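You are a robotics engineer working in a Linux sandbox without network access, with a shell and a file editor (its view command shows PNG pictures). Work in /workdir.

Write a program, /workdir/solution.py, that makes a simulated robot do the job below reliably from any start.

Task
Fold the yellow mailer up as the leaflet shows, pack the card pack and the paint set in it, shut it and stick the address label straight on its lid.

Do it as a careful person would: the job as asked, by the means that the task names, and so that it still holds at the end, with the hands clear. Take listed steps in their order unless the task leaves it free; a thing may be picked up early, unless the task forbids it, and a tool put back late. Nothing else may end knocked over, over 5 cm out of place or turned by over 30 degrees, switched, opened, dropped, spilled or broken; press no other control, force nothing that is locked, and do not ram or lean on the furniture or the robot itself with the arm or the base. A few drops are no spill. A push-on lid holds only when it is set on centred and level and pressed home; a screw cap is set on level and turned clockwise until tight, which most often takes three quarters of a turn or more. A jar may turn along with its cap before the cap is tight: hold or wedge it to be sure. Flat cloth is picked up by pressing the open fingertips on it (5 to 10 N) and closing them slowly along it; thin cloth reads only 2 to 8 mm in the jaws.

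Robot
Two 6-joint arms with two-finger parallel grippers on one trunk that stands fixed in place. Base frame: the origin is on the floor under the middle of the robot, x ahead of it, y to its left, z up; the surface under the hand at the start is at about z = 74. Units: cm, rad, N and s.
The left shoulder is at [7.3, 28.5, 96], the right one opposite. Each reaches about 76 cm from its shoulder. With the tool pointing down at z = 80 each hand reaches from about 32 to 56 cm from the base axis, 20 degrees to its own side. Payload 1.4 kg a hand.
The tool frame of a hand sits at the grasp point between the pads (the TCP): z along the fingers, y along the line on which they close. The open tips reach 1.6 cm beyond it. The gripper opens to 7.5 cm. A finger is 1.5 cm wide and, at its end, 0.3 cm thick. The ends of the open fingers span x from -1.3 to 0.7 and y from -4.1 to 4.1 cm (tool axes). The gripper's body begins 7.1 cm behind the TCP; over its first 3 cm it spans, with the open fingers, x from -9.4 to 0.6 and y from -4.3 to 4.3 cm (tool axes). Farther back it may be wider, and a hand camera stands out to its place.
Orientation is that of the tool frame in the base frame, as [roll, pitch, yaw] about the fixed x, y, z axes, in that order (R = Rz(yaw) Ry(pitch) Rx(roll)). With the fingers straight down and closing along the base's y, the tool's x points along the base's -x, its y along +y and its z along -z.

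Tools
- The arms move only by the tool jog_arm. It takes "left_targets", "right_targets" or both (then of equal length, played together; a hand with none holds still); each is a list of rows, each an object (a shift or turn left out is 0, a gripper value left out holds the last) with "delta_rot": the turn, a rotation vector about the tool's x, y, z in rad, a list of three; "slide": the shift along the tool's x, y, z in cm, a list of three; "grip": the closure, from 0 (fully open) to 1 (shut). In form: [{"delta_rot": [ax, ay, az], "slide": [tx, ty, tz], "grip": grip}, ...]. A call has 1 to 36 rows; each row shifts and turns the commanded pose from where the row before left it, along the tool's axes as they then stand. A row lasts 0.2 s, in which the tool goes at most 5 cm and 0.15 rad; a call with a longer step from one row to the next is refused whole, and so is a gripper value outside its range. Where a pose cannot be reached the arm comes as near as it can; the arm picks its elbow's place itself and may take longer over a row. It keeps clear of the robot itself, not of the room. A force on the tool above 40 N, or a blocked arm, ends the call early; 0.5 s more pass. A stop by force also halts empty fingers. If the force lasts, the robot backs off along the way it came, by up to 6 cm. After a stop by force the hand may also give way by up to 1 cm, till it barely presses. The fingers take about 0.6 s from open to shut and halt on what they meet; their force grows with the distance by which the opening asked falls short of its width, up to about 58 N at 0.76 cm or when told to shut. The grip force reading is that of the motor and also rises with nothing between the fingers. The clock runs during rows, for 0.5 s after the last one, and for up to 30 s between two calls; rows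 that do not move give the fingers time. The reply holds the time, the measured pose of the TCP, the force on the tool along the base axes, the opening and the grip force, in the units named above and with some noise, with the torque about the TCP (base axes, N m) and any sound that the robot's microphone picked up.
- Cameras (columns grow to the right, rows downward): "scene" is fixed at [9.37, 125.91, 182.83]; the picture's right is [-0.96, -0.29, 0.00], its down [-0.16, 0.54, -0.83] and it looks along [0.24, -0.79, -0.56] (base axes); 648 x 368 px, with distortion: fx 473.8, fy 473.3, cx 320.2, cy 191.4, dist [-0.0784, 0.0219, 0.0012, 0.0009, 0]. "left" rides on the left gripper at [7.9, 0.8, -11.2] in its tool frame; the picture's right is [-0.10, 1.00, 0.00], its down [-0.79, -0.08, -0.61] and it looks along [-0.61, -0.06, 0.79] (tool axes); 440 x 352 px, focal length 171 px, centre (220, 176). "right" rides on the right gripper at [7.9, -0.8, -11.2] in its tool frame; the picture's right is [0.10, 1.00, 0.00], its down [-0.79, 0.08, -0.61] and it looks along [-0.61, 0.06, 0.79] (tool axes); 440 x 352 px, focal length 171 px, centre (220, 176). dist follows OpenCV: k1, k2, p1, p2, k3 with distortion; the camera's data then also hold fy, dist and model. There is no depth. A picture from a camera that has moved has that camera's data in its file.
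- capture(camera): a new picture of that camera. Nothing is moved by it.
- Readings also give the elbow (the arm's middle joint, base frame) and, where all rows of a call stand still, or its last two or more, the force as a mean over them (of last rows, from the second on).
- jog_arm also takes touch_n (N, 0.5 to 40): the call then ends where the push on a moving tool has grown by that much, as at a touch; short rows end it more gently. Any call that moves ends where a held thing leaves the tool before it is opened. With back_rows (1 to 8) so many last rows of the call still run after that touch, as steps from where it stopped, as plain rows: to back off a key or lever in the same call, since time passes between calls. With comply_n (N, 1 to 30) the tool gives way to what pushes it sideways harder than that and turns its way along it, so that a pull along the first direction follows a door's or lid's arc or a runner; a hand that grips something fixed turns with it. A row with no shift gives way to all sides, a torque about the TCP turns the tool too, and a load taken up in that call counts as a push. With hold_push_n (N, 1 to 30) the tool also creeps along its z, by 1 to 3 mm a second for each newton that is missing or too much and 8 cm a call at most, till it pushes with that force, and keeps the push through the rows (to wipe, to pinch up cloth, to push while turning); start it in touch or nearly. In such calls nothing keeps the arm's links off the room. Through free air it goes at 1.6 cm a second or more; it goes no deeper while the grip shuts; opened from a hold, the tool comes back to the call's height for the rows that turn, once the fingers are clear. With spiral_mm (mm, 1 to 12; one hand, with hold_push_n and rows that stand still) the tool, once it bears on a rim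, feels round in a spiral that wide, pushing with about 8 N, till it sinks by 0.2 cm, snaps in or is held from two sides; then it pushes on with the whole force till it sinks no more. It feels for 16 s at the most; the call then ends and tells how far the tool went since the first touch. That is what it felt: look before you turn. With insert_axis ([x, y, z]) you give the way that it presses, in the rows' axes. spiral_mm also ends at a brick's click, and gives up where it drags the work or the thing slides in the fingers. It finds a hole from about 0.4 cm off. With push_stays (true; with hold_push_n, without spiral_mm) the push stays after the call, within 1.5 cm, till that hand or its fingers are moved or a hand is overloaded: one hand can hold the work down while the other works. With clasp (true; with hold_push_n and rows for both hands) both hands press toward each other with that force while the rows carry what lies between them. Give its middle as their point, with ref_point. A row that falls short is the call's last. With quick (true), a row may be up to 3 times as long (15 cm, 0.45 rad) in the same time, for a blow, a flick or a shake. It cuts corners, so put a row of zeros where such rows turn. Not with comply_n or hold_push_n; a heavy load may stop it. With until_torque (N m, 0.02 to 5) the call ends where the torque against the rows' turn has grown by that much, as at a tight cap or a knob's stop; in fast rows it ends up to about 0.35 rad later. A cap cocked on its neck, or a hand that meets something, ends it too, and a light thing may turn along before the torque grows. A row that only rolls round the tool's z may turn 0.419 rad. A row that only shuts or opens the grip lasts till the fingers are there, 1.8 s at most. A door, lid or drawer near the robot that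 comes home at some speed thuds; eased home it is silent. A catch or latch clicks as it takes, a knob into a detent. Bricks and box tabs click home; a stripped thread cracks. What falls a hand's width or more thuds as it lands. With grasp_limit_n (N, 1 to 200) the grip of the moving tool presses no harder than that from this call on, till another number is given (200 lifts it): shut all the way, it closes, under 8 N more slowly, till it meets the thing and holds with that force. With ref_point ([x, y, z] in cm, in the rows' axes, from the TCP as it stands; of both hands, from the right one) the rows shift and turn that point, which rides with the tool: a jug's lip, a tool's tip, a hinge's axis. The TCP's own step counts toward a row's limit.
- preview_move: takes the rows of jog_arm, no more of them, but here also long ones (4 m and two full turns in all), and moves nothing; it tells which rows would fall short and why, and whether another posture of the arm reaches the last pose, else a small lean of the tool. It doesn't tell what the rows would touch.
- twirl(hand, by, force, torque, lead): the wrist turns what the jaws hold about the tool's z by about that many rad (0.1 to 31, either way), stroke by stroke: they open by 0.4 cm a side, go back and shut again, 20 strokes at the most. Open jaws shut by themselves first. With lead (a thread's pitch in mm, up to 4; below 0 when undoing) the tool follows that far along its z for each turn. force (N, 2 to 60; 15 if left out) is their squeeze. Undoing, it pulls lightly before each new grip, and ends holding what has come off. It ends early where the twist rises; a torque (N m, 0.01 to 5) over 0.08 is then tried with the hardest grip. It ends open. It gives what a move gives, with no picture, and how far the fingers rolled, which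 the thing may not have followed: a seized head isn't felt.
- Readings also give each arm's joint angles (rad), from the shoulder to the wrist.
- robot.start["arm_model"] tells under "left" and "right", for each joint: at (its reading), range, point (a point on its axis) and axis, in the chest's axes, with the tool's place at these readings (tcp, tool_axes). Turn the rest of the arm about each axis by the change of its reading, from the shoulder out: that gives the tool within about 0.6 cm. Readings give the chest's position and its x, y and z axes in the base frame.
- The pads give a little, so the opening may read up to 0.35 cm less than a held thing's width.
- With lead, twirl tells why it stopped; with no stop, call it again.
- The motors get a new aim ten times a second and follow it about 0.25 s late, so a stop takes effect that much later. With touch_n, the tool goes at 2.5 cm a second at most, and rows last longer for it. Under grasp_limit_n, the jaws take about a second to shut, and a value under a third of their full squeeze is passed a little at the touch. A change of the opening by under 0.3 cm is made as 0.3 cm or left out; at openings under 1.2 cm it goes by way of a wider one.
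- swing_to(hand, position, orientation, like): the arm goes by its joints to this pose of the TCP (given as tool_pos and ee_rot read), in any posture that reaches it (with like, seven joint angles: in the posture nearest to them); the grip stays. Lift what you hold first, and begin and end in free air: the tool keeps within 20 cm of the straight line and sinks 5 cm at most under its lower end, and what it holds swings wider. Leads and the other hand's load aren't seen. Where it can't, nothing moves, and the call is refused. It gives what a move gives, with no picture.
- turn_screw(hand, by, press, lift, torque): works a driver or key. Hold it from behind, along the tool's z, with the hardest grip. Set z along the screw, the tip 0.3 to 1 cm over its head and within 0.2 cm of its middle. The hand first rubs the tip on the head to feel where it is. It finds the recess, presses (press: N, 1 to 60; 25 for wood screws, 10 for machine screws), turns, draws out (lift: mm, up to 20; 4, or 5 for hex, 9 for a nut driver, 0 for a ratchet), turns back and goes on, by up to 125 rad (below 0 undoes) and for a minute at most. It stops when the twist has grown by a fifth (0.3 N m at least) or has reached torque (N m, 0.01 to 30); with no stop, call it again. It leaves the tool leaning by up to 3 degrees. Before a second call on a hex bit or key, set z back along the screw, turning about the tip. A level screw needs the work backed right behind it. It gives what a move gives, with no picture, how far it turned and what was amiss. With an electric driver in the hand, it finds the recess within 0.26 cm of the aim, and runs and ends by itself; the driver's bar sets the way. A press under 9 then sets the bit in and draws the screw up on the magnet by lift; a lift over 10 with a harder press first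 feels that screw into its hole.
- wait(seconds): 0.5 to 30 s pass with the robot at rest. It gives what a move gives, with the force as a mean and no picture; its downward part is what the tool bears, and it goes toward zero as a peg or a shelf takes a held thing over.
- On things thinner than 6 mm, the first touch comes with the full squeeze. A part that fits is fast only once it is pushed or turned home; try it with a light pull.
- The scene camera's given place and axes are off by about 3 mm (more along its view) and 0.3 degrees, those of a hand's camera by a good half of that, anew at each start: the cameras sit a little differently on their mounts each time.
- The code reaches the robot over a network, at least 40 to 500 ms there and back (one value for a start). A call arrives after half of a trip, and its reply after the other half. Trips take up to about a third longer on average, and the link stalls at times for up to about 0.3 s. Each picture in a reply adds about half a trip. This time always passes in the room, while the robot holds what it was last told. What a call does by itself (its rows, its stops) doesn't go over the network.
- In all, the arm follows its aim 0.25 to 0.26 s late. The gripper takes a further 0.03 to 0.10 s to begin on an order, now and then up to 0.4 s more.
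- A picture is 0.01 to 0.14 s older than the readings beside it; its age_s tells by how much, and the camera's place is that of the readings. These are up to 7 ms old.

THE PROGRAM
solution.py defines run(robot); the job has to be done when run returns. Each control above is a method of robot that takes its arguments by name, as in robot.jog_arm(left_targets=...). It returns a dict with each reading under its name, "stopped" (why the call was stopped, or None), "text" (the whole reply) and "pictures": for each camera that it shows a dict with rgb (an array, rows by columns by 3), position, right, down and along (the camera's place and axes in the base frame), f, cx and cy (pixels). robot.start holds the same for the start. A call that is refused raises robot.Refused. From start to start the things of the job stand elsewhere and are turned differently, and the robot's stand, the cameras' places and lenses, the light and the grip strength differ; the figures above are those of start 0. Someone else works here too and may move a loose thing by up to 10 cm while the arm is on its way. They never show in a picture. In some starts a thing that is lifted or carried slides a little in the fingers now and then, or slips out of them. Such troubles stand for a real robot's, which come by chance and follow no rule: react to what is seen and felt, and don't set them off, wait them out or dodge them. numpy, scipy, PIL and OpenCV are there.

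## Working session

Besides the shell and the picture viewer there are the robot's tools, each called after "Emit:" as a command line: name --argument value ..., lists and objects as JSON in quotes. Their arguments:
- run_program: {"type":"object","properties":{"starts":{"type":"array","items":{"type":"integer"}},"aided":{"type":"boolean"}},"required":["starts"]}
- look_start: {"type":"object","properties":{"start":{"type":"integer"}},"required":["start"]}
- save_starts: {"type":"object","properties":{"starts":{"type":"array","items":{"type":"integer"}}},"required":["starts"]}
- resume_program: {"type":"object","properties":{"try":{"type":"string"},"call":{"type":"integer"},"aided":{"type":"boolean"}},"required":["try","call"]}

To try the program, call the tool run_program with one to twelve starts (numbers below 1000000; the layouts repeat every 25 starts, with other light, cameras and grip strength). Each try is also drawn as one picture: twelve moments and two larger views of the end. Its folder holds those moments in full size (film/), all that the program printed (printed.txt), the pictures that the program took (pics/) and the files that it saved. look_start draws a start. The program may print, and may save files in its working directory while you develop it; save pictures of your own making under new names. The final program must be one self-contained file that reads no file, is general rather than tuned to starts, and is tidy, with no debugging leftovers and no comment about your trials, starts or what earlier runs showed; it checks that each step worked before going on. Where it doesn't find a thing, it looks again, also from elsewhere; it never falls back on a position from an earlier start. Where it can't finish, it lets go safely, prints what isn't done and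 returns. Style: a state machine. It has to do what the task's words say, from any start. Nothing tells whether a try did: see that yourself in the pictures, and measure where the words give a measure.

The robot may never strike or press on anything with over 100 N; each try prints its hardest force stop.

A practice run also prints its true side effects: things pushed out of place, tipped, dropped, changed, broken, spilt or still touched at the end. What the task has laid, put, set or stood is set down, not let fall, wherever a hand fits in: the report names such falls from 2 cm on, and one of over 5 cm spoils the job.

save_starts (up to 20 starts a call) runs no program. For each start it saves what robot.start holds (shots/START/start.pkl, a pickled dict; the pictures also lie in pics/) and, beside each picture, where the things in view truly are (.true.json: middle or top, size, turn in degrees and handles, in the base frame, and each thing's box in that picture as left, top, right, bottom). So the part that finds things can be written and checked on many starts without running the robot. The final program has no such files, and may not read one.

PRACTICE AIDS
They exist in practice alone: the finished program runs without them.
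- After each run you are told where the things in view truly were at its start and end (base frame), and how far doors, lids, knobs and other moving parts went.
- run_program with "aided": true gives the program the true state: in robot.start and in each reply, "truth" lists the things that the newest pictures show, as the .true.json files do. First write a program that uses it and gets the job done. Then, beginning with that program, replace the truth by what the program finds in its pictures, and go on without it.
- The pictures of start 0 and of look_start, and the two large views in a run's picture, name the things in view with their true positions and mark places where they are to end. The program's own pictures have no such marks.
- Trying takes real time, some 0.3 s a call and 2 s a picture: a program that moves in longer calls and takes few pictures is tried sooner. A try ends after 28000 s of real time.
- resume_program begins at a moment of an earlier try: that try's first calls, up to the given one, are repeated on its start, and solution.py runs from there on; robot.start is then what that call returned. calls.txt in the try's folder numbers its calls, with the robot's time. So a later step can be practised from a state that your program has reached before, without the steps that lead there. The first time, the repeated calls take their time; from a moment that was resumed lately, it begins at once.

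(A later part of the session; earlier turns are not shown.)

```bash
cd /workdir; dev/bt 070_start8 "Could not fold the first" 17 0; echo; dev/bt 070_start15 "Could not fold the first" 16; echo; dev/bt 070_start0 "Could not fold the first" 16
```

```text
 LOOK #335 637s fit 0.50 off 0.12 0.06 0.2° | fr=78 Rfe=-4 Lfe=-4 Lbe=68 Li=68 
#336 642s r [3.6 -2.4 3.4] m[-0.36 -1.03 1.64] 2.1° F [2 -6 12] o0.03 lag3.8/0.08 fr=143 Lfe=-16 Rfe=-16 
#338 646s r [4.1 -8.3 10.2] m[0.07 0.06 -0.11] 0.4° F [-1 1 -1] o0.06 fr=83 Lfe=-6 Rfe=-6 
 LOOK #340 646s fit 0.53 off 0.09 0.01 0.3° | fr=83 Rfe=-6 Lfe=-6 Lbe=68 Li=68 
== CK 340 fold the first ears in t=646 fr=83 Lfe=-6 Rbe=72 Ri=54 Rfe=-6 Li=68 Lbe=68
 > sweep a flap round right ((0.0/0.2, 0.35, 90), (-1.6, 4), 148) cost 1.5 k2 fr/finger5:1.6 trunk/link1:4.4
#341 652s r [12.5 -8.1 6.4] m[-0.01 0.03 -0.07] 0.3° F [-3 1 -0] o0.06 
 LOOK #343 652s fit 0.52 off 0.11 0.05 0.1° | fr=83 Rfe=-6 Ri=54 Lfe=-6 Lbe=68 Li=68 
#344 658s r [12 -7.7 3.3] m[6.32 -3.61 1.09] 16.0° F [15 -4 8] o0.03 lag6.5/0.25 Rfe=32 fr=94 
#346 662s r [10.8 -2.9 8.2] m[-0.21 -0.31 0.15] 0.9° F [-2 1 -2] o0.06 Rfe=15 fr=84 
 LOOK #348 662s fit 0.47 off 0.11 0.16 -0.0° | fr=83 Rfe=15 Rbe=72 Ri=54 Lfe=-6 Lbe=68 Li=68 
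 > sweep a flap round right ((0.0/0.2, 0.35, 90), (-1.6, 4), 148) cost 1.6 k1 fr/finger5:1.5 trunk/link1:3.7
#349 666s r [13 -6.7 6.7] m[0 -0.12 0.06] 0.4° F [0 -0 0] o0.06 
 LOOK #351 666s fit 0.52 off 0.09 0.13 0.1° | fr=83 Rfe=15 Ri=54 Lfe=-6 Lbe=68 Li=68 
#352 672s r [12 -7.6 3.3] m[6.32 -3.51 1.13] 15.8° F [15 -3 9] o0.03 lag6.5/0.25 Rfe=36 fr=94 
#354 676s r [10.8 -2.8 8.2] m[-0.22 -0.29 0.08] 0.7° F [-1 1 -1] o0.06 Rfe=17 fr=84 
 LOOK #356 676s fit 0.41 off 0.13 0.14 -0.0° | fr=83 Rfe=17 Rbe=72 Ri=53 Lfe=-6 Lbe=68 Li=68 
Could not fold the first ears in: a flap does not stay up.

#277 532s l [-4 -1.9 3.5] m[0.04 -0.52 1.75] 1.0° F [-2 -4 14] o0.00 fr=143 Rfe=-15 Lfe=-15 
#279 537s l [-4 -7.5 10.2] m[0.01 0.05 -0.13] 0.2° F [-0 0 -2] o0.00 fr=80 Rfe=-9 Lfe=-9 
 LOOK #281 537s fit 0.46 off 0.00 -0.04 -0.2° | fr=80 Rfe=-9 Rbe=72 Ri=68 Lfe=-9 
== CK 281 fold the first ears in t=537 Ri=68 Rfe=-9 Lfe=-9 Li=63 fr=80 Rbe=72 Lbe=58
 > sweep a flap round left ((0.0/-0.2, 0.35, -90), (1.6, 4), 148) cost 1.9 k1 fr/finger5:1.6 trunk/body:2.6
#282 540s l [-12.1 -8.2 6.1] m[0.32 0.2 -0.21] 0.4° F [0 1 -2] o0.00 
 LOOK #284 540s fit 0.54 off -0.06 -0.01 0.0° | fr=80 Rfe=-9 Rbe=72 Ri=68 Lfe=-9 Li=63 
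#285 546s l [-11.7 -8 3.4] m[-6.08 -3.67 1.14] 15.5° F [-14 -4 8] o0.00 lag6.3/0.23 Lfe=29 fr=95 
#287 550s l [-10.8 -2.8 8.4] m[0.19 -0.15 0.07] 0.9° F [0 1 -2] o0.00 Lfe=13 fr=80 
 LOOK #289 550s fit 0.49 off -0.14 0.12 -0.1° | fr=80 Rfe=-9 Rbe=72 Ri=68 Lfe=13 Li=63 
 > sweep a flap round left ((0.2/-0.2, 0.35, -90), (1.6, 4), 148) cost 2.0 k1 trunk/link1:1.0 fr/finger5:1.5
#290 554s l [-13.1 -6.5 6.5] m[-0.11 0.14 -0.06] 0.4° F [1 0 2] o0.00 
 LOOK #292 554s fit 0.53 off -0.24 0.07 0.0° | fr=80 Rfe=-9 Rbe=72 Ri=68 Lfe=13 Li=63 
#293 560s l [-12.6 -7.2 2.7] m[-6.87 -3.06 0.36] 15.9° F [-17 -2 10] o0.00 lag6.7/0.25 Lfe=42 fr=93 
#295 564s l [-10.8 -2.7 8.4] m[0.17 -0.06 0.09] 0.4° F [1 1 -1] o0.00 Lfe=21 fr=80 
 LOOK #297 564s fit 0.53 off -0.13 0.04 -0.0° | fr=80 Rfe=-9 Rbe=72 Ri=68 Lfe=21 Li=63 
Could not fold the first ears in: a flap does not stay up.

#267 507s l [-4.2 -2.3 3.8] m[-0.15 -0.91 1.99] 2.2° F [-6 -7 11] o0.00 lag4.3/0.08 fr=143 Lfe=-16 Rfe=-16 
#269 512s l [-4.1 -8.5 10.2] m[-0.06 -0.07 -0.11] 0.3° F [1 0 -1] o0.00 fr=83 Rfe=-6 Lfe=-6 
 LOOK #271 512s fit 0.65 off -0.00 -0.08 0.4° | fr=83 Rfe=-6 Rbe=72 Ri=68 Lfe=-6 
== CK 271 fold the first ears in t=512 Rfe=-6 Rbe=72 Ri=68 fr=83 Lfe=-6 Li=71 Lbe=72
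 > sweep a flap round left ((0.0/-0.2, 0.35, -90), (1.6, 4), 148) cost 1.3 k2 fr/finger5:1.6 feeder/cam:5.6
#272 519s l [-12.7 -7.9 6.4] m[-0.17 0.1 -0.05] 0.4° F [4 2 -0] o0.00 
 LOOK #274 519s fit 0.67 off -0.03 -0.07 0.4° | fr=83 Rfe=-6 Rbe=72 Ri=68 Lfe=-6 Li=71 
#275 524s l [-11.3 -7.5 3.6] m[-5.63 -3.43 1.41] 14.4° F [-15 -4 7] o0.00 lag6.1/0.22 Lfe=34 fr=94 
#277 528s l [-11.1 -2.7 8.1] m[-0.08 -0.11 0.02] 1.0° F [0 -1 -2] o0.00 Lfe=15 fr=84 
 LOOK #279 528s fit 0.58 off -0.04 0.03 0.5° | fr=83 Rfe=-6 Rbe=72 Ri=68 Lfe=15 Li=70 
 > sweep a flap round left ((0.2/-0.2, 0.35, -90), (1.6, 4), 148) cost 1.4 k3 fr/finger5:1.6 feeder/cam:2.7
#280 532s l [-13.2 -6.2 6.7] m[-0.16 0.07 0.04] 0.3° F [-1 -1 2] o0.00 
 LOOK #282 532s fit 0.60 off -0.05 -0.02 0.6° | fr=83 Rfe=-6 Rbe=72 Ri=68 Lfe=15 Li=70 
#283 538s l [-12.2 -6 2.6] m[-6.38 -2.12 0.37] 14.1° F [-14 -2 6] o0.00 lag6.3/0.23 Lfe=71 fr=92 
#285 542s l [-11 -2.4 8 ] m[-0.16 0.12 -0.04] 0.3° F [0 0 -2] o0.00 Lfe=44 fr=83 
 LOOK #287 542s fit 0.59 off -0.05 -0.04 0.4° | fr=83 Rfe=-6 Rbe=72 Ri=68 Lfe=44 Li=70 
Could not fold the first ears in: a flap does not stay up.
```

```bash
cd /workdir; for s in 1 2 11 21; do echo "--- $s"; sed -n '/fold the first ears in/,/raise the first side/p' runs/070_start$s/out.txt | grep -E "sweep|fe=[0-9]{2,3} |fr=[0-9]{3}" | grep -v "^== " | sed 's/ cpu[0-9.]*//; s/| ERR.*//' | cut -c1-150 | head -9; done
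```

```text
--- 1
 > sweep a flap round right ((0.0/0.2, 0.35, 90), (-1.6, 4), 148) cost 1.4 k1 fr/finger5:1.7 trunk/body:2.2
#266 447s r [11.6 -7.9 3.3] m[5.99 -3.73 1.15] 15.3° F [14 -3 7] o0.00 lag6.3/0.24 Rfe=29 Rr=1 fr=95 
#268 451s r [10.9 -2.6 8.1] m[-0.13 -0.08 -0.02] 0.9° F [-1 0 -2] o0.00 Rfe=12 fr=83 
 LOOK #270 451s fit 0.47 off 0.24 0.06 -0.1° | fr=83 Rfe=12 Ri=68 Lfe=-8 Lbe=67 Li=68 
 > sweep a flap round right ((0.0/0.4, 0.35, 90), (-1.6, 4), 148) cost 1.2 k5 Ri/cam:1.8 other:7.1
 LOOK #273 454s fit 0.49 off 0.26 0.02 -0.3° | fr=83 Rfe=12 Ri=68 Lfe=-8 Lbe=67 Li=68 
#274 459s r [5.8 -4.6 2.1] m[0.19 -0.39 -0.03] 1.5° F [1 -1 0] o0.00 Rfe=157 fr=75 
#276 463s r [10.6 -2.4 8.1] m[0.05 0.01 -0.06] 0.1° F [-0 -0 -2] o0.00 Rfe=86 
 LOOK #278 463s fit 0.43 off 0.12 0.06 -0.2° | fr=75 Rfe=86 Ri=68 Lfe=-8 Lbe=67 Li=68 
--- 2
 > sweep a flap round left ((0.0/-0.2, 0.35, -90), (1.6, 4), 148) cost 1.5 k2 fr/finger5:1.6 trunk/link1:4.7
#351 563s l [-11.8 -7.8 3.4] m[-6.12 -3.67 1.22] 15.8° F [-14 -6 8] o0.00 lag6.5/0.24 Lfe=32 Lr=1 fr=94 
#353 567s l [-11 -2.8 8 ] m[0.05 -0.2 -0.1 ] 0.8° F [-1 -1 -1] o0.00 Lfe=14 fr=83 |box -0.1 0.3 -0.1 -2° t0 
 LOOK #355 567s fit 0.55 off -0.15 0.19 0.7° | fr=83 Rfe=-7 Rbe=70 Ri=67 Lfe=14 Li=59 
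 > sweep a flap round left ((0.0/-0.4, 0.35, -90), (1.6, 4), 148) cost 1.2 k4 Li/cam:1.8 feeder/cam:3.0
 LOOK #358 570s fit 0.59 off -0.18 0.07 0.7° | fr=83 Rfe=-7 Rbe=70 Ri=67 Lfe=14 Li=59 
#359 574s l [-5.4 -4.7 2.3] m[0.22 -0.47 0.21] 1.6° F [-3 -2 1] o0.00 Lfe=158 fr=75 
#361 578s l [-10.5 -2.2 8.1] m[0 0.24 -0.06] 0.4° F [0 -1 -1] o0.00 Lfe=86 
 LOOK #363 578s fit 0.53 off -0.07 0.13 0.5° | fr=75 Rfe=-6 Rbe=70 Ri=67 Lfe=86 Li=59 
--- 11
 > sweep a flap round left ((0.4/0.0, 0.35, 30), (1.6, 4), 148) cost 1.3 k5 fr/finger2:2.0 other:7.1
#393 626s l [-5.8 -4.6 2.3] m[0.06 -0.73 0.04] 1.3° F [-1 -1 1] o0.00 Lfe=160 fr=74 
#395 630s l [-10.7 -2.4 8 ] m[-0.25 -0.01 -0.1 ] 0.4° F [-1 0 -1] o0.00 Lfe=87 
 LOOK #397 630s fit 0.51 off -0.15 -0.02 0.3° | fr=74 Rfe=-10 Rbe=61 Lfe=87 Lbe=57 Li=64 
 > sweep a flap round left ((0.2/-0.4, 0, 0), (0, 4), 152) cost 1.0 k5 ba/finger0:2.3 other:3.4
--- 21
 > sweep a flap round right ((0.0/0.2, 0.35, 90), (-1.6, 4), 148) cost 1.6 k1 fr/finger5:1.6 trunk/body:3.2
#250 418s r [11.7 -7.8 3.4] m[6.03 -3.63 1.19] 15.5° F [14 -5 9] o0.00 lag6.4/0.24 Rfe=29 Rr=1 fr=95 
#252 422s r [11 -2.7 8.1] m[-0.04 -0.1 -0.04] 0.8° F [1 -1 0] o0.00 Rfe=12 fr=82 
 LOOK #254 422s fit 0.51 off 0.18 0.10 -0.0° | fr=82 Rfe=12 Ri=59 Lfe=-4 Lbe=71 Li=69 
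 > sweep a flap round right ((0.0/0.4, 0.35, 90), (-1.6, 4), 148) cost 1.1 k5 fr/finger0:1.9 other:7.0
 LOOK #257 425s fit 0.52 off 0.15 0.02 -0.1° | fr=82 Rfe=12 Ri=59 Lfe=-4 Lbe=71 Li=69 
#258 429s r [6.5 -5.1 1.8] m[0.93 -0.79 -0.39] 3.4° F [3 0 1] o0.00 Rfe=159 fr=75 
#260 433s r [10.4 -2.2 8 ] m[-0.1 0.29 -0.17] 0.2° F [-0 0 -2] o0.00 Rfe=86 
 LOOK #262 433s fit 0.53 off 0.09 0.01 0.1° | fr=75 Rfe=86 Ri=59 Lfe=-4 Lbe=71 Li=69 
```

```bash
cd /workdir; wc -l src/*.py; cat src/a_geo.py
```

```text
   324 src/a_geo.py
   298 src/b_arm.py
   309 src/c_see.py
    83 src/c_spot.py
   167 src/c_watch.py
   484 src/d_fold.py
   146 src/e_pack.py
    80 src/f_label.py
   414 src/g_job.py
  2305 total
from collections import Counter, namedtuple
from contextlib import suppress
from copy import deepcopy
from functools import cached_property, partial
from itertools import product

import cv2
import numpy as np
from scipy.ndimage import grey_erosion, map_coordinates
from scipy.optimize import least_squares
from scipy.spatial.distance import cdist
from scipy.spatial.transform import Rotation

# ---------------------------------------------------------------- geometry

X, Y, Z = np.eye(3)
TABLE = 74.0


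def vec(*values):
    return np.array(values, float)


def unit(v):
    return np.asarray(v, float) / np.linalg.norm(v)


def sind(deg):
    return np.sin(np.radians(deg))


def cosd(deg):
    return np.cos(np.radians(deg))


def wrap(deg, period=360):
    return (deg + period / 2) % period - period / 2


def turn(axis, deg):
    """Rotation matrix about an axis."""
    x, y, z = unit(axis)
    K = np.array([[0, -z, y], [z, 0, -x], [-y, x, 0]])
    return np.eye(3) + sind(deg) * K + (1 - cosd(deg)) * K @ K


def rot(axis, angle):
    """Rotation matrices about a coordinate axis (0, 1 or 2), for any array of angles."""
    i, j = (axis + 1) % 3, (axis + 2) % 3
    R = np.zeros(np.shape(angle) + (3, 3))
    R[..., axis, axis] = 1
    R[..., i, i] = R[..., j, j] = np.cos(angle)
    R[..., j, i] = np.sin(angle)
    R[..., i, j] = -R[..., j, i]
    return R


def pose(R=None, p=(0, 0, 0)):
    M = np.zeros(np.shape(p)[:-1] + (4, 4))
    M[..., :3, :3] = np.eye(3) if R is None else R
    M[..., :3, 3], M[..., 3, 3] = p, 1
    return M


def flat_pose(x, y, yaw, z=TABLE):
    return pose(rot(2, np.radians(yaw)), np.stack([x, y, z + 0 * x], -1))


def yaw_of(M):
    return np.degrees(np.arctan2(M[1, 0], M[0, 0]))


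def twist(x):
    """Pose from a rotation vector and a shift."""
    return pose(Rotation.from_rotvec(x[:3]).as_matrix(), x[3:6])


def inv(M):
    return pose(M[:3, :3].T, -M[:3, :3].T @ M[:3, 3])


def apply(M, points):
    """Move points by a pose, or sets of points by a stack of poses."""
    shift = M[:3, 3] if M.ndim == 2 else M[..., None, :3, 3]
    return np.asarray(points, float) @ M[..., :3, :3].swapaxes(-1, -2) + shift


def shifted(M, by):
    return pose(None, by) @ M


def back_off(M, by):
    return M @ pose(None, (0, 0, -by))


def rotvec(R):
    return Rotation.from_matrix(R).as_rotvec()


def camera_of(picture):
    return pose(np.column_stack([picture['right'], picture['down'], picture['along']]), picture['position'])


def distance(A, B):
    """Shift (cm) and turn (rad) between two poses."""
    cosine = (np.sum(A[:3, :3] * B[:3, :3]) - 1) / 2
    return np.linalg.norm(A[:3, 3] - B[:3, 3]), np.arccos(np.clip(cosine, -1, 1))


def blend(A, B, t):
    step = rotvec(A[:3, :3].T @ B[:3, :3])
    return pose(A[:3, :3] @ Rotation.from_rotvec(step * t).as_matrix(),
                A[:3, 3] * (1 - t) + B[:3, 3] * t)


def aim(z, x):
    """Tool orientation with the fingers along z and the camera side toward x."""
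    z = unit(z)
    x = unit(x - z * np.dot(x, z))
    return np.column_stack([x, np.cross(z, x), z])


def tip_at(R, point, side=0.0):
    """Tool pose with a fingertip, `side` cm off the middle, at a point."""
    return pose(R, np.asarray(point, float) - R @ vec(0, side, TIP))


# ---------------------------------------------------------------- arm model

TIP = 1.6
OPEN = 7.5
LIMITS = np.array([[-2.58, 3.02], [-1.536, 2.06], [0.035, 3.054],
                   [-1.536, 1.536], [0.035, 3.107], [-2.06, 2.06]])
STIFFNESS = vec(80, 80, 80, 10, 10, 10)
FRICTION = np.radians([0.15, 0.5, 0.35, 0.3, 0.28, 0.33])
FLANGE = np.array([[0, 0, 1], [0, 1, 0], [-1, 0, 0.0]])
HAND = vec(16.63, 0, -4.4)
UPPER, FORE, WRIST = 26.4, vec(24.5, 0, 6), 7.4


def chain(side, q):
    """Tool poses, joint places and joint axes; side is +1 (left) or -1."""
    q = np.moveaxis(q, -1, 0)
    R = rot(2, -side * q[0])
    root = vec(6, 30 * side, 96) + 0 * R[..., 0]
    shoulder, across, vertical = root + 2 * R[..., 0], R[..., 1], R[..., 2]
    R = R @ rot(1, q[1])
    elbow = shoulder + UPPER * R[..., 2]
    R = R @ rot(1, q[2] - np.pi / 2)
    pitch = elbow + R @ FORE
    R = R @ rot(1, q[3])
    wrist, up = pitch + WRIST * R[..., 0], R[..., 2]
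    R = R @ rot(2, side * (q[4] - np.pi / 2)) @ rot(0, -side * q[5])
    places = np.stack([root, shoulder, elbow, pitch, wrist, wrist], -2)
    axes = np.stack([-side * vertical, across, across, across, side * up, -side * R[..., 0]], -2)
    return pose(R @ FLANGE, wrist + R @ HAND), places, axes


def inverse(side, M):
    """Joint angles for tool poses, and by how much the arm is short of full stretch."""
    R = M[..., :3, :3] @ FLANGE.T
    x, y, z = np.moveaxis(M[..., :3, 3] - R @ HAND - vec(6, 30 * side, 96), -1, 0)
    bearing = np.arctan2(y, x)
    L = rot(2, -bearing) @ R
    yaw, pitch = np.arcsin(np.clip(L[..., 1, 0], -1, 1)), np.arctan2(-L[..., 2, 0], L[..., 0, 0])
    N = rot(2, -yaw) @ rot(1, -pitch) @ L
    out, up = np.hypot(x, y) - 2 - WRIST * np.cos(pitch), z + WRIST * np.sin(pitch)
    fore, reach = np.hypot(FORE[0], FORE[2]), np.hypot(out, up)
    bend = np.arccos(np.clip((reach ** 2 - UPPER ** 2 - fore ** 2) / (2 * UPPER * fore), -1, 1))
    q1 = np.arctan2(out, up) - np.arctan2(fore * np.sin(bend), UPPER + fore * np.cos(bend))
    q2 = bend + np.arctan2(FORE[2], FORE[0])
    q = np.stack([-side * bearing, q1, q2, pitch - q1 - q2 + np.pi / 2,
                  side * yaw + np.pi / 2, -side * np.arctan2(N[..., 2, 1], N[..., 1, 1])], -1)
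    return q, UPPER + fore - reach


def torques(side, q, force, point, moment=(0, 0, 0)):
    """Joint torques (N m) that exert a force at a point, and a moment."""
    _, places, axes = chain(side, q)
    return np.sum(axes * (np.cross((point - places) / 100, force) + moment), axis=1)


def weight_torques(side, q):
    M, P, axes = chain(side, q)
    centres = np.array([(P[1] + P[2]) / 2, (P[2] + P[3]) / 2, P[3], P[4], apply(M, (-4, 0, -9))])
    weights = vec(1.3, 1.0, 0.45, 0.4, 0.9) * 0.098
    carried = np.array([[1, 1, 1, 1, 1], [1, 1, 1, 1, 1], [0, 1, 1, 1, 1],
                        [0, 0, 0, 1, 1], [0, 0, 0, 0, 1], [0, 0, 0, 0, 1]]) * weights
    lever = carried @ centres - carried.sum(1)[:, None] * P
    return axes[:, 1] * lever[:, 0] - axes[:, 0] * lever[:, 1]


def true_pose(side, q, errors, load=0.0):
    """Where the tool is. The errors: joint offsets, camera mount, stand, sag (six of each)."""
    middle = pose(None, (37, 0, TABLE))
    M = chain(side, q + errors[:6] + errors[18:24] * (weight_torques(side, q) - load))[0]
    return middle @ twist(errors[12:18]) @ inv(middle) @ M


# Balls (x, y, z, radius) that cover one finger and the rest of a hand.
FINGER = np.array([[0, .2, .3, .45], [-1, .2, 0, .4], [0, .4, -1.5, .6], [-2, .4, -1.6, .5],
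                   [0, .6, -3.2, .7], [-3, .6, -3.2, .7], [-1.5, .7, -3.5, .7],
                   [-.3, .9, -5.2, 1], [-3, .9, -5.3, 1], [-5.6, .9, -5.3, 1],
                   [-.5, 1.1, -7, 1.1], [-4.4, 1.1, -7, 1.1], [-8.3, 1.1, -7, 1.1]])
BODY = np.array([[x, y, -8.8, 1.8] for x in (-1.1, -4.4, -7.7) for y in (-2.6, 0, 2.6)]
                + [[-4.4, 0, -12.5, 3.5], [7.9, 1, -11.5, 2], [7.9, -1, -11.5, 2],
                   [4.8, 0, -12, 1.3], [2, 0, -12, 1.3]])


HAND_BALLS = np.vstack([FINGER, FINGER * (1, -1, 1, 1), BODY])
JAW_TRAVEL = np.repeat([Y / 2, -Y / 2, 0 * Y], (len(FINGER), len(FINGER), len(BODY)), axis=0)
RADII = np.r_[HAND_BALLS[:, 3], 5.6, 3.8, 3.8, 4.5, 4.3, 4.8, 4.0]
FINGERS = 2 * len(FINGER)


def arm_balls(side, M, opening):
    """Centres of the balls that cover a hand, its wrist and its forearm."""
    _, places, axes = chain(side, inverse(side, M)[0])
    elbow, pitch, wrist = np.moveaxis(places[..., 2:5, :], -2, 0)
    up, back = side * axes[..., 4, :], (elbow - pitch) / np.linalg.norm(FORE)
    links = [wrist + 3 * up, wrist - 2.5 * up, pitch - 3 * side * axes[..., 3, :], pitch,
             (pitch + wrist) / 2 + 4 * up, pitch + 6 * back, pitch + 12 * back]
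    hand = apply(M, HAND_BALLS[:, :3] + np.multiply.outer(opening, JAW_TRAVEL))
    return np.concatenate([hand, np.stack(links, -2)], -2)


# ---------------------------------------------------------------- the mailer
# Its frame: origin on the table under the middle of the base, X to the right,
# Y toward the lid. Flaps that come in pairs are keyed (name, +1 or -1 along X).

CARD = 0.3


def mirrored(half):
    return half + [(-x, y) for x, y in half[::-1]]


def mailer_panels():
    """name: (parent, middle of the crease, direction away from it, outline)."""
    panels = {
        'base': (None, (0, 0), (0, 1), mirrored([(9.32, -5.91), (9.32, 5.91)])),
        'front': ('base', (0, -5.91), (0, -1), mirrored([(8.99, -11.95), (8.99, -5.91)])),
        'back': ('base', (0, 5.91), (0, 1), mirrored([(8.99, 5.91), (8.99, 11.97)])),
        'lid': ('back', (0, 11.97), (0, 1), mirrored([(8.22, 11.97), (8.22, 23.46)])),
        'tuck': ('lid', (0, 23.46), (0, 1), mirrored(
            [(7.75, 23.46), (7.75, 27), (7.5, 27.9), (6.7, 28.65), (5.6, 28.95)]))}
    ear = [(8.99, 6.15), (14.5, 6.15), (14.5, 10.15), (12.3, 11.65), (8.99, 11.85)]
    pairs = {
        'front ear': ('front', (8.99, -9), [(x, -y) for x, y in ear[::-1]]),
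        'back ear': ('back', (8.99, 9), ear),
        'wing': ('lid', (8.22, 18.5), [(8.22, 12.05), (9.5, 12.6), (11, 13.7), (12.4, 15.5), (13.4, 17.1),
                                       (13.45, 19), (13.3, 21.1), (8.22, 22.9)]),
        'outer': ('base', (9.32, 0), [(9.32, -5.95), (15.44, -5.95), (15.44, 5.95), (9.32, 5.95)]),
        'rim': ('outer', (15.44, 0), [(15.44, -5.65), (16.11, -5.65), (16.11, 5.65), (15.44, 5.65)]),
        'inner': ('rim', (16.11, 0), [(16.11, -5.65), (22, -5.35), (22, 5.35), (16.11, 5.65)])}
    for s in (1, -1):
        for name, (parent, (x, y), outline) in pairs.items():
            panels[name, s] = ((parent, s) if parent in pairs else parent, (s * x, y), (s, 0),
                               [(s * a, b) for a, b in outline[::s]])
    return {name: (parent, vec(*crease, CARD / 2), vec(*away, 0), np.array(outline, float))
            for name, (parent, crease, away, outline) in panels.items()}


PANELS = mailer_panels()
NAMES = list(PANELS)
CREASES = np.array([pose(np.column_stack([np.cross(away, Z), away, Z]), crease) for _, crease, away, _ in PANELS.values()])
UNCREASE = np.linalg.inv(CREASES)


def edge_lines(outline):
    """Outward normal and offset of each edge of a convex outline, padded to ten."""
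    along = np.roll(outline, -1, 0) - outline
    normals = along[:, ::-1] * (1, -1) / np.linalg.norm(along, axis=1)[:, None]
    return np.resize(np.c_[normals, -np.sum(outline * normals, 1)], (10, 3))


EDGE_LINES = np.array([edge_lines(panel[3]) for panel in PANELS.values()])


def beside_panels(local, which=slice(None)):
    """How far points, given in each panel's own frame, lie outside its outline."""
    return (EDGE_LINES[which, :, :2] @ local[..., :2].swapaxes(-1, -2) + EDGE_LINES[which, :, 2:]).max(-2)


def in_frames(frames, points):
    """Points in the frame of each panel."""
    return (points[..., None, :, :] - frames[..., None, :3, 3]) @ frames[..., :3, :3]


def panel_gaps(frames, centres, which=slice(None)):
    """Distance of each panel (rows) from each point (columns)."""
    local = in_frames(frames, centres)
    return np.hypot(np.maximum(beside_panels(local, which), 0), local[..., 2] - CARD / 2) - CARD / 2


def kind(name):
    return name if isinstance(name, str) else name[0]


class Mailer:
    """Where the mailer lies and how far each flap is folded (degrees)."""

    def __init__(self, place, angles=()):
        self.place = place
        self.angles = {**dict.fromkeys(PANELS, 0.0), **dict(angles)}

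    def but(self, changes):
        """The mailer with other angles for some flaps, or in another 'place'."""
        angles = {**self.angles, **changes}
        return Mailer(angles.pop('place', self.place), angles)

    @cached_property
    def frames(self):
        """For each panel, the pose that takes its flat outline to where it is."""
        bends = CREASES @ pose(rot(0, np.radians([self.angles[name] for name in NAMES])), 0 * CREASES[:, 0, :3]) @ UNCREASE
        frames = {None: self.place}
        for name, bend in zip(NAMES, bends):
            frames[name] = frames[PANELS[name][0]] @ bend
        return np.array([frames[name] for name in NAMES])

    def flap(self, name, angle=None):
        """Frame of a flap: origin on its crease, y away from it, z out of its inner face."""
        frame = self.frames[NAMES.index(name)] @ CREASES[NAMES.index(name)]
        return frame if angle is None else frame @ pose(turn(X, angle - self.angles[name]))
```

```bash
cd /workdir; cat src/b_arm.py
```

```text
# ---------------------------------------------------------------- moving

class Trouble(Exception):
    """A step could not be done as planned; the job looks again and retries."""


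class NoRoom(Trouble):
    """The arms cannot do a step with the mailer where it is."""


# A true tool pose, the jaws' opening, and the force and moment to exert there.
Target = namedtuple('Target', 'pose opening push', defaults=(None, np.zeros(6)))
USUAL_ERRORS = np.r_[np.zeros(18), 0, 0.001, -0.0005, 0.009, 0.013, 0.006]


def pressing(M, opening, force, side=0.0):
    """Target that exerts a force with the fingertips, `side` cm off the middle."""
    lever = M[:3, :3] @ vec(0, side, TIP) / 100
    return Target(M, opening, np.r_[force, np.cross(lever, force)])


class Hand:
    """One arm: its readings, its calibration and what it was last told."""

    def __init__(self, side, reply):
        self.side, self.name = side, 'left' if side > 0 else 'right'
        self.errors = USUAL_ERRORS.copy()
        self.parking = pose(aim(vec(0.15, -0.25 * side, -1), vec(-1, 0.8 * side, 0)), (31, 30 * side, 95))
        self.busy = None
        self.cargo = np.zeros((0, 4))
        self.update(reply)
        self.rebase()
        self.mount = inv(self.read) @ camera_of(reply['pictures'][self.name])

    def update(self, reply):
        R = Rotation.from_euler('xyz', reply[self.name + '_ee_rot']).as_matrix()
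        self.read = pose(R, reply[self.name + '_tool_pos'])
        self.q = inverse(self.side, self.read)[0]
        self.opening = reply[self.name + '_opening']

    def rebase(self):
        """Take the measured pose as the commanded one, as the robot does after a stop."""
        self.commanded, self.commanded_q, self.wanted_q = self.read, self.q, self.q
        self.lead, self.trim, self.checks = np.zeros(6), np.zeros(6), 0
        self.target = Target(self.pose, self.opening)

    def check(self):
        """In free air the readings show what is commanded, which a stop leaves a little uncertain."""
        self.checks += 1
        self.commanded = blend(self.commanded, chain(self.side, self.q + self.lead)[0], max(1 / self.checks, 0.15))
        self.commanded_q = inverse(self.side, self.commanded)[0]

    @property
    def load(self):
        """Joint torques beyond friction."""
        lag = self.commanded_q - self.q
        return (lag - np.clip(lag, -FRICTION, FRICTION)) * STIFFNESS

    @property
    def pose(self):
        return true_pose(self.side, self.q, self.errors, self.load)

    def tip(self, side=0):
        return apply(self.pose, (0, side * self.opening / 2, TIP))

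    def joints_for(self, M):
        """The joint readings at which the tool truly has this pose."""
        read = M
        for _ in range(3):
            q, _ = inverse(self.side, read)
            read = chain(self.side, q)[0] @ inv(true_pose(self.side, q, self.errors)) @ M
        return inverse(self.side, read)[0]

    def room(self, M):
        """How far poses are from the arm's limits, in a measure like centimetres."""
        q, slack = inverse(self.side, M)
        q = q - self.errors[:6]
        return np.minimum(20 * np.minimum(q - LIMITS[:, 0], LIMITS[:, 1] - q).min(-1), 2 * slack) - 1.2

    def balls(self, M=None):
        return arm_balls(self.side, self.target.pose if M is None else M, self.target.opening)

    def command(self, target):
        """Pose to command for a target: ahead of it by the friction and the load."""
        q = self.joints_for(target.pose)
        self.lead = np.clip(self.lead + 3 * (q - self.wanted_q), -FRICTION, FRICTION)
        self.wanted_q, self.target = q, target
        load = torques(self.side, q, target.push[:3], target.pose[:3, 3], target.push[3:])
        q = q + self.lead + self.trim + load * (1 / STIFFNESS + self.errors[18:24])
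        self.commanded_q = np.clip(q, LIMITS[:, 0] + 0.01, LIMITS[:, 1] - 0.01)
        return chain(self.side, self.commanded_q)[0]

    def line(self, targets, speed, spin):
        """Targets at even steps along straight lines."""
        steps, last = [], self.target
        for goal in targets:
            goal = goal if isinstance(goal, Target) else Target(goal)
            if goal.opening is None:
                goal = goal._replace(opening=last.opening)
            shift, angle = distance(last.pose, goal.pose)
            count = int(np.ceil(max(shift / speed, angle / spin, abs(goal.opening - last.opening) / 1.5,
                                    np.abs(goal.push - last.push).max() / 6, 0.5)))
            for t in np.arange(1, count + 1) / count:
                steps.append(Target(blend(last.pose, goal.pose, t), last.opening * (1 - t) + goal.opening * t,
                                    last.push * (1 - t) + goal.push * t))
            last = goal
        return steps


def block(M, size):
    """An obstacle: a box that stands on the pose M."""
    return inv(M @ pose(None, (0, 0, size[2] / 2))), vec(*size) / 2


def outside(obstacle, points):
    """Distance of points from an obstacle."""
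    into, half = obstacle
    beyond = np.abs(apply(into, points)) - half
    return np.linalg.norm(np.maximum(beyond, 0), axis=-1) + np.minimum(beyond.max(-1), 0)


FIXTURES = {'table': block(flat_pose(60, 0, 0, TABLE - 10), (120, 240, 10)),
            'trunk': block(flat_pose(0, 0, 0, 60), (34.5, 87, 26.5)),
            'leaflet': block(flat_pose(78, 0, 0), (22, 200, 30)),
            'unseen': block(flat_pose(45, 0, 0), (60, 240, 9))}


class Arms:
    """Both arms, with a map of what they must keep clear of."""

    def __init__(self, robot):
        self.robot = robot
        self.hands = {side: Hand(side, robot.start) for side in (1, -1)}
        self.obstacles = dict(FIXTURES)
        self.mailer = Mailer(np.eye(4))
        self.clicks = 0
        self.random = np.random.default_rng(0)

    def other(self, hand):
        return self.hands[-hand.side]

    def expect(self, condition, complaint):
        if not condition:
            raise Trouble(complaint)

    def take(self, reply):
        for hand in self.hands.values():
            hand.update(reply)
        self.clicks += str(reply.get('heard')).count('click')
        return reply

    def wait(self, seconds):
        return self.take(self.robot.wait(seconds=seconds))

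    def play(self, paths, **options):
        """Run targets, one a row, for one hand or both. Returns why it stopped, if it did."""
        rows = {hand: [] for hand in paths}
        for i in range(max(map(len, paths.values()))):
            goals = {hand: hand.command(path[min(i, len(path) - 1)]) for hand, path in paths.items()}
            gaps = np.array([distance(hand.commanded, M) for hand, M in goals.items()])
            count = int(np.ceil(max((gaps / (4.8, 0.145)).max(), 0.5)))
            for hand, M in goals.items():
                begin = hand.commanded
                for t in np.arange(1, count + 1) / count:
                    step = inv(hand.commanded) @ blend(begin, M, t)
                    hand.commanded = hand.commanded @ step
                    rows[hand].append({'slide': step[:3, 3].tolist(), 'delta_rot': rotvec(step[:3, :3]).tolist(),
                                       'grip': float(np.clip(1 - hand.target.opening / OPEN, 0, 1))})
                hand.commanded = M
        for i in range(0, max(map(len, rows.values())), 36):
            batch = {hand.name + '_targets': mine[i:i + 36] for hand, mine in rows.items()}
            reply = self.take(self.robot.jog_arm(**batch, **options))
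            if reply['stopped'] or 'short' in reply['text']:
                self.after_stop(paths)
                return reply['stopped'] or 'a pose was out of reach'
        return None

    def after_stop(self, moving):
        """A stop cancels what both arms were told; a hand that only held something down presses anew."""
        resting = {hand: hand.target for hand in self.hands.values() if hand not in moving}
        for hand in self.hands.values():
            hand.rebase()
        for hand, target in resting.items():
            hand.target = hand.target._replace(opening=target.opening)
            if target.push.any():
                self.play({hand: [target]})

    def move(self, hand, *targets, speed=2.0, spin=0.1, loose=False, **options):
        """Straight lines through targets. A stop is trouble, but card may slide out of `loose` jaws."""
        stop = self.play({hand: hand.line(targets, speed, spin)}, **options)
        if stop and loose and 'left the tool' in stop:
            stop = self.play({hand: hand.line(targets[-1:], speed, spin)}, **options)
        if stop:
            raise Trouble(stop)

    def jaws(self, hand, opening, **options):
        """Work the fingers and leave the arm as it is told."""
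        rows = [{'grip': float(1 - opening / OPEN)}] * 2
        if self.take(self.robot.jog_arm(**{hand.name + '_targets': rows}, **options))['stopped']:
            self.after_stop([hand])
        hand.target = hand.target._replace(opening=opening)

    def settle(self, hand, tolerance=0.12):
        """In free air, take out what is left between the tool and its target."""
        for _ in range(3):
            shift, angle = distance(hand.pose, hand.target.pose)
            if shift < tolerance and angle < 0.012:
                return
            miss = hand.wanted_q - hand.q
            lead = np.where(np.abs(miss) > 0.0015, np.sign(miss) * FRICTION, hand.lead)
            hand.trim = np.clip(hand.trim + 0.8 * miss * (lead * hand.lead > 0), -0.02, 0.02)
            hand.lead = lead
            self.move(hand, hand.target)

    # -- clearance and routes

    def clearance(self, hand, poses, opening, frames, touching=(), partner=None):
        """For each pose, the least gap of an arm from the room, the mailer's panels and the other arm.

        The fingers may meet whatever `touching` names; the table stands for flat panels, too."""
        centres = np.concatenate([arm_balls(hand.side, poses, opening), apply(poses, hand.cargo[:, :3])], 1)
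        radii = np.r_[RADII, hand.cargo[:, 3]]
        gaps = panel_gaps(frames, centres) - radii
        met = np.array([name in touching for name in NAMES]) | ('table' in touching) & (frames[..., 2, 2] > 0.995)
        gaps[..., :FINGERS] += 99 * met[..., None]
        gaps = [gaps.min((1, 2))]
        for name, obstacle in self.obstacles.items():
            gaps.append((outside(obstacle, centres) - radii)[:, FINGERS * (name in touching):].min(1))
        if partner is not None:
            apart = cdist(centres.reshape(-1, 3), partner.reshape(-1, 3)) - np.resize(RADII, partner.size // 3)
            gaps.append((apart.min(1).reshape(len(poses), -1) - radii).min(1) - 1)
        return np.min(gaps, axis=0)

    def route(self, hand, goal, opening):
        """A path of poses to the goal that is straight in the joints between a few waypoints."""
        begin, side = hand.target.pose, hand.side
        gaps = partial(self.clearance, hand, opening=max(opening, hand.target.opening),
                       frames=self.mailer.frames, partner=self.other(hand).balls())
        ends = np.array([begin, goal])
        tight = gaps(ends)

        def leg(a, b):
            count = int(np.ceil(max(np.abs((b - a) * (50, 50, 40, 32, 28, 22)).sum() / 4.5, 1)))
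            poses = chain(side, np.linspace(a, b, count + 1)[1:])[0]
            need = (tight - 0.3 + 0.15 * cdist(poses[:, :3, 3], ends[:, :3, 3])).min(1)
            return list(poses) if np.all(gaps(poses) >= np.minimum(need, 2.0)) else None

        draw, rest, joints = self.random.uniform, vec(0.1, 0.1, 1.4, 1.2, 1.57, 0), inverse(side, ends)[0]
        low, high = np.minimum(LIMITS[:, 0] + 0.12, joints.min(0)), np.maximum(LIMITS[:, 1] - 0.12, joints.max(0))
        for attempt in range(500):
            lifts = np.maximum(draw(-0.3, 1, 3), 0) * min(attempt / (1 + len(hand.cargo)), 15)
            stops = [inverse(side, shifted(M, lift * Z))[0] for M, lift in zip(ends, lifts)]
            middle = stops[0] + (stops[1] - stops[0]) * draw(0.2, 0.8)
            if attempt % 3 == 1:
                stops.insert(1, inverse(side, shifted(chain(side, middle)[0], (draw(-16, 2), draw(-6, 6), lifts[2])))[0])
            elif attempt % 3 == 2 and attempt > 12 * (1 + len(hand.cargo)):
                stops.insert(1, middle + (rest - middle) * draw(0, 1.2, 6))
            stops = [joints[0], *np.clip(stops, low, high), joints[1]]
            path = []
            for a, b in zip(stops, stops[1:]):
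                poses = leg(a, b)
                if poses is None:
                    break
                path += poses
            else:
                return path
        raise Trouble('no free way for the %s hand' % hand.name)

    def travel(self, hand, goal, opening=None):
        """Go through free air to a pose."""
        opening = hand.target.opening if opening is None else opening
        path, kept = self.route(hand, goal, opening), [hand.target.pose]
        for M, after in zip(path, path[1:]):
            shift, angle = distance(kept[-1], after)
            if shift > 4.3 or angle > 0.125:
                kept.append(M)
        hand.trim = np.zeros(6)
        self.move(hand, *kept[1:3], *(Target(M, opening) for M in kept[3:] + [goal]), speed=4.5, spin=0.135)
        if not len(hand.cargo):
            hand.check()

    def park(self, hand):
        if distance(hand.target.pose, hand.parking)[0] > 1:
            self.travel(hand, hand.parking, 0)

    def leeway(self, hand, poses, opening, mailer):
        """How far poses are from the arm's limits and from all that is not between or under the fingers."""
        touching = [*NAMES, *self.obstacles.keys() - {'trunk'}]
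        return np.minimum(hand.room(poses), self.clearance(hand, poses, opening, mailer.frames, touching, self.other(hand).balls()))

    def withdraw(self, hand, M):
        """Draw the fingers back along themselves, and upward where the arm cannot go that far."""
        backs = (7, 5, 3.5, 2, 0)
        ways = np.array([(back_off(M, min(by, 3)), shifted(back_off(M, by), (7 - by) * Z)) for by in backs])
        rooms = self.leeway(hand, ways.reshape(-1, 4, 4), hand.target.opening, self.mailer).reshape(-1, 2).min(1)
        self.move(hand, *ways[np.argmax(np.minimum(rooms, 0.5) + 0.02 * vec(*backs))], loose=True)
```

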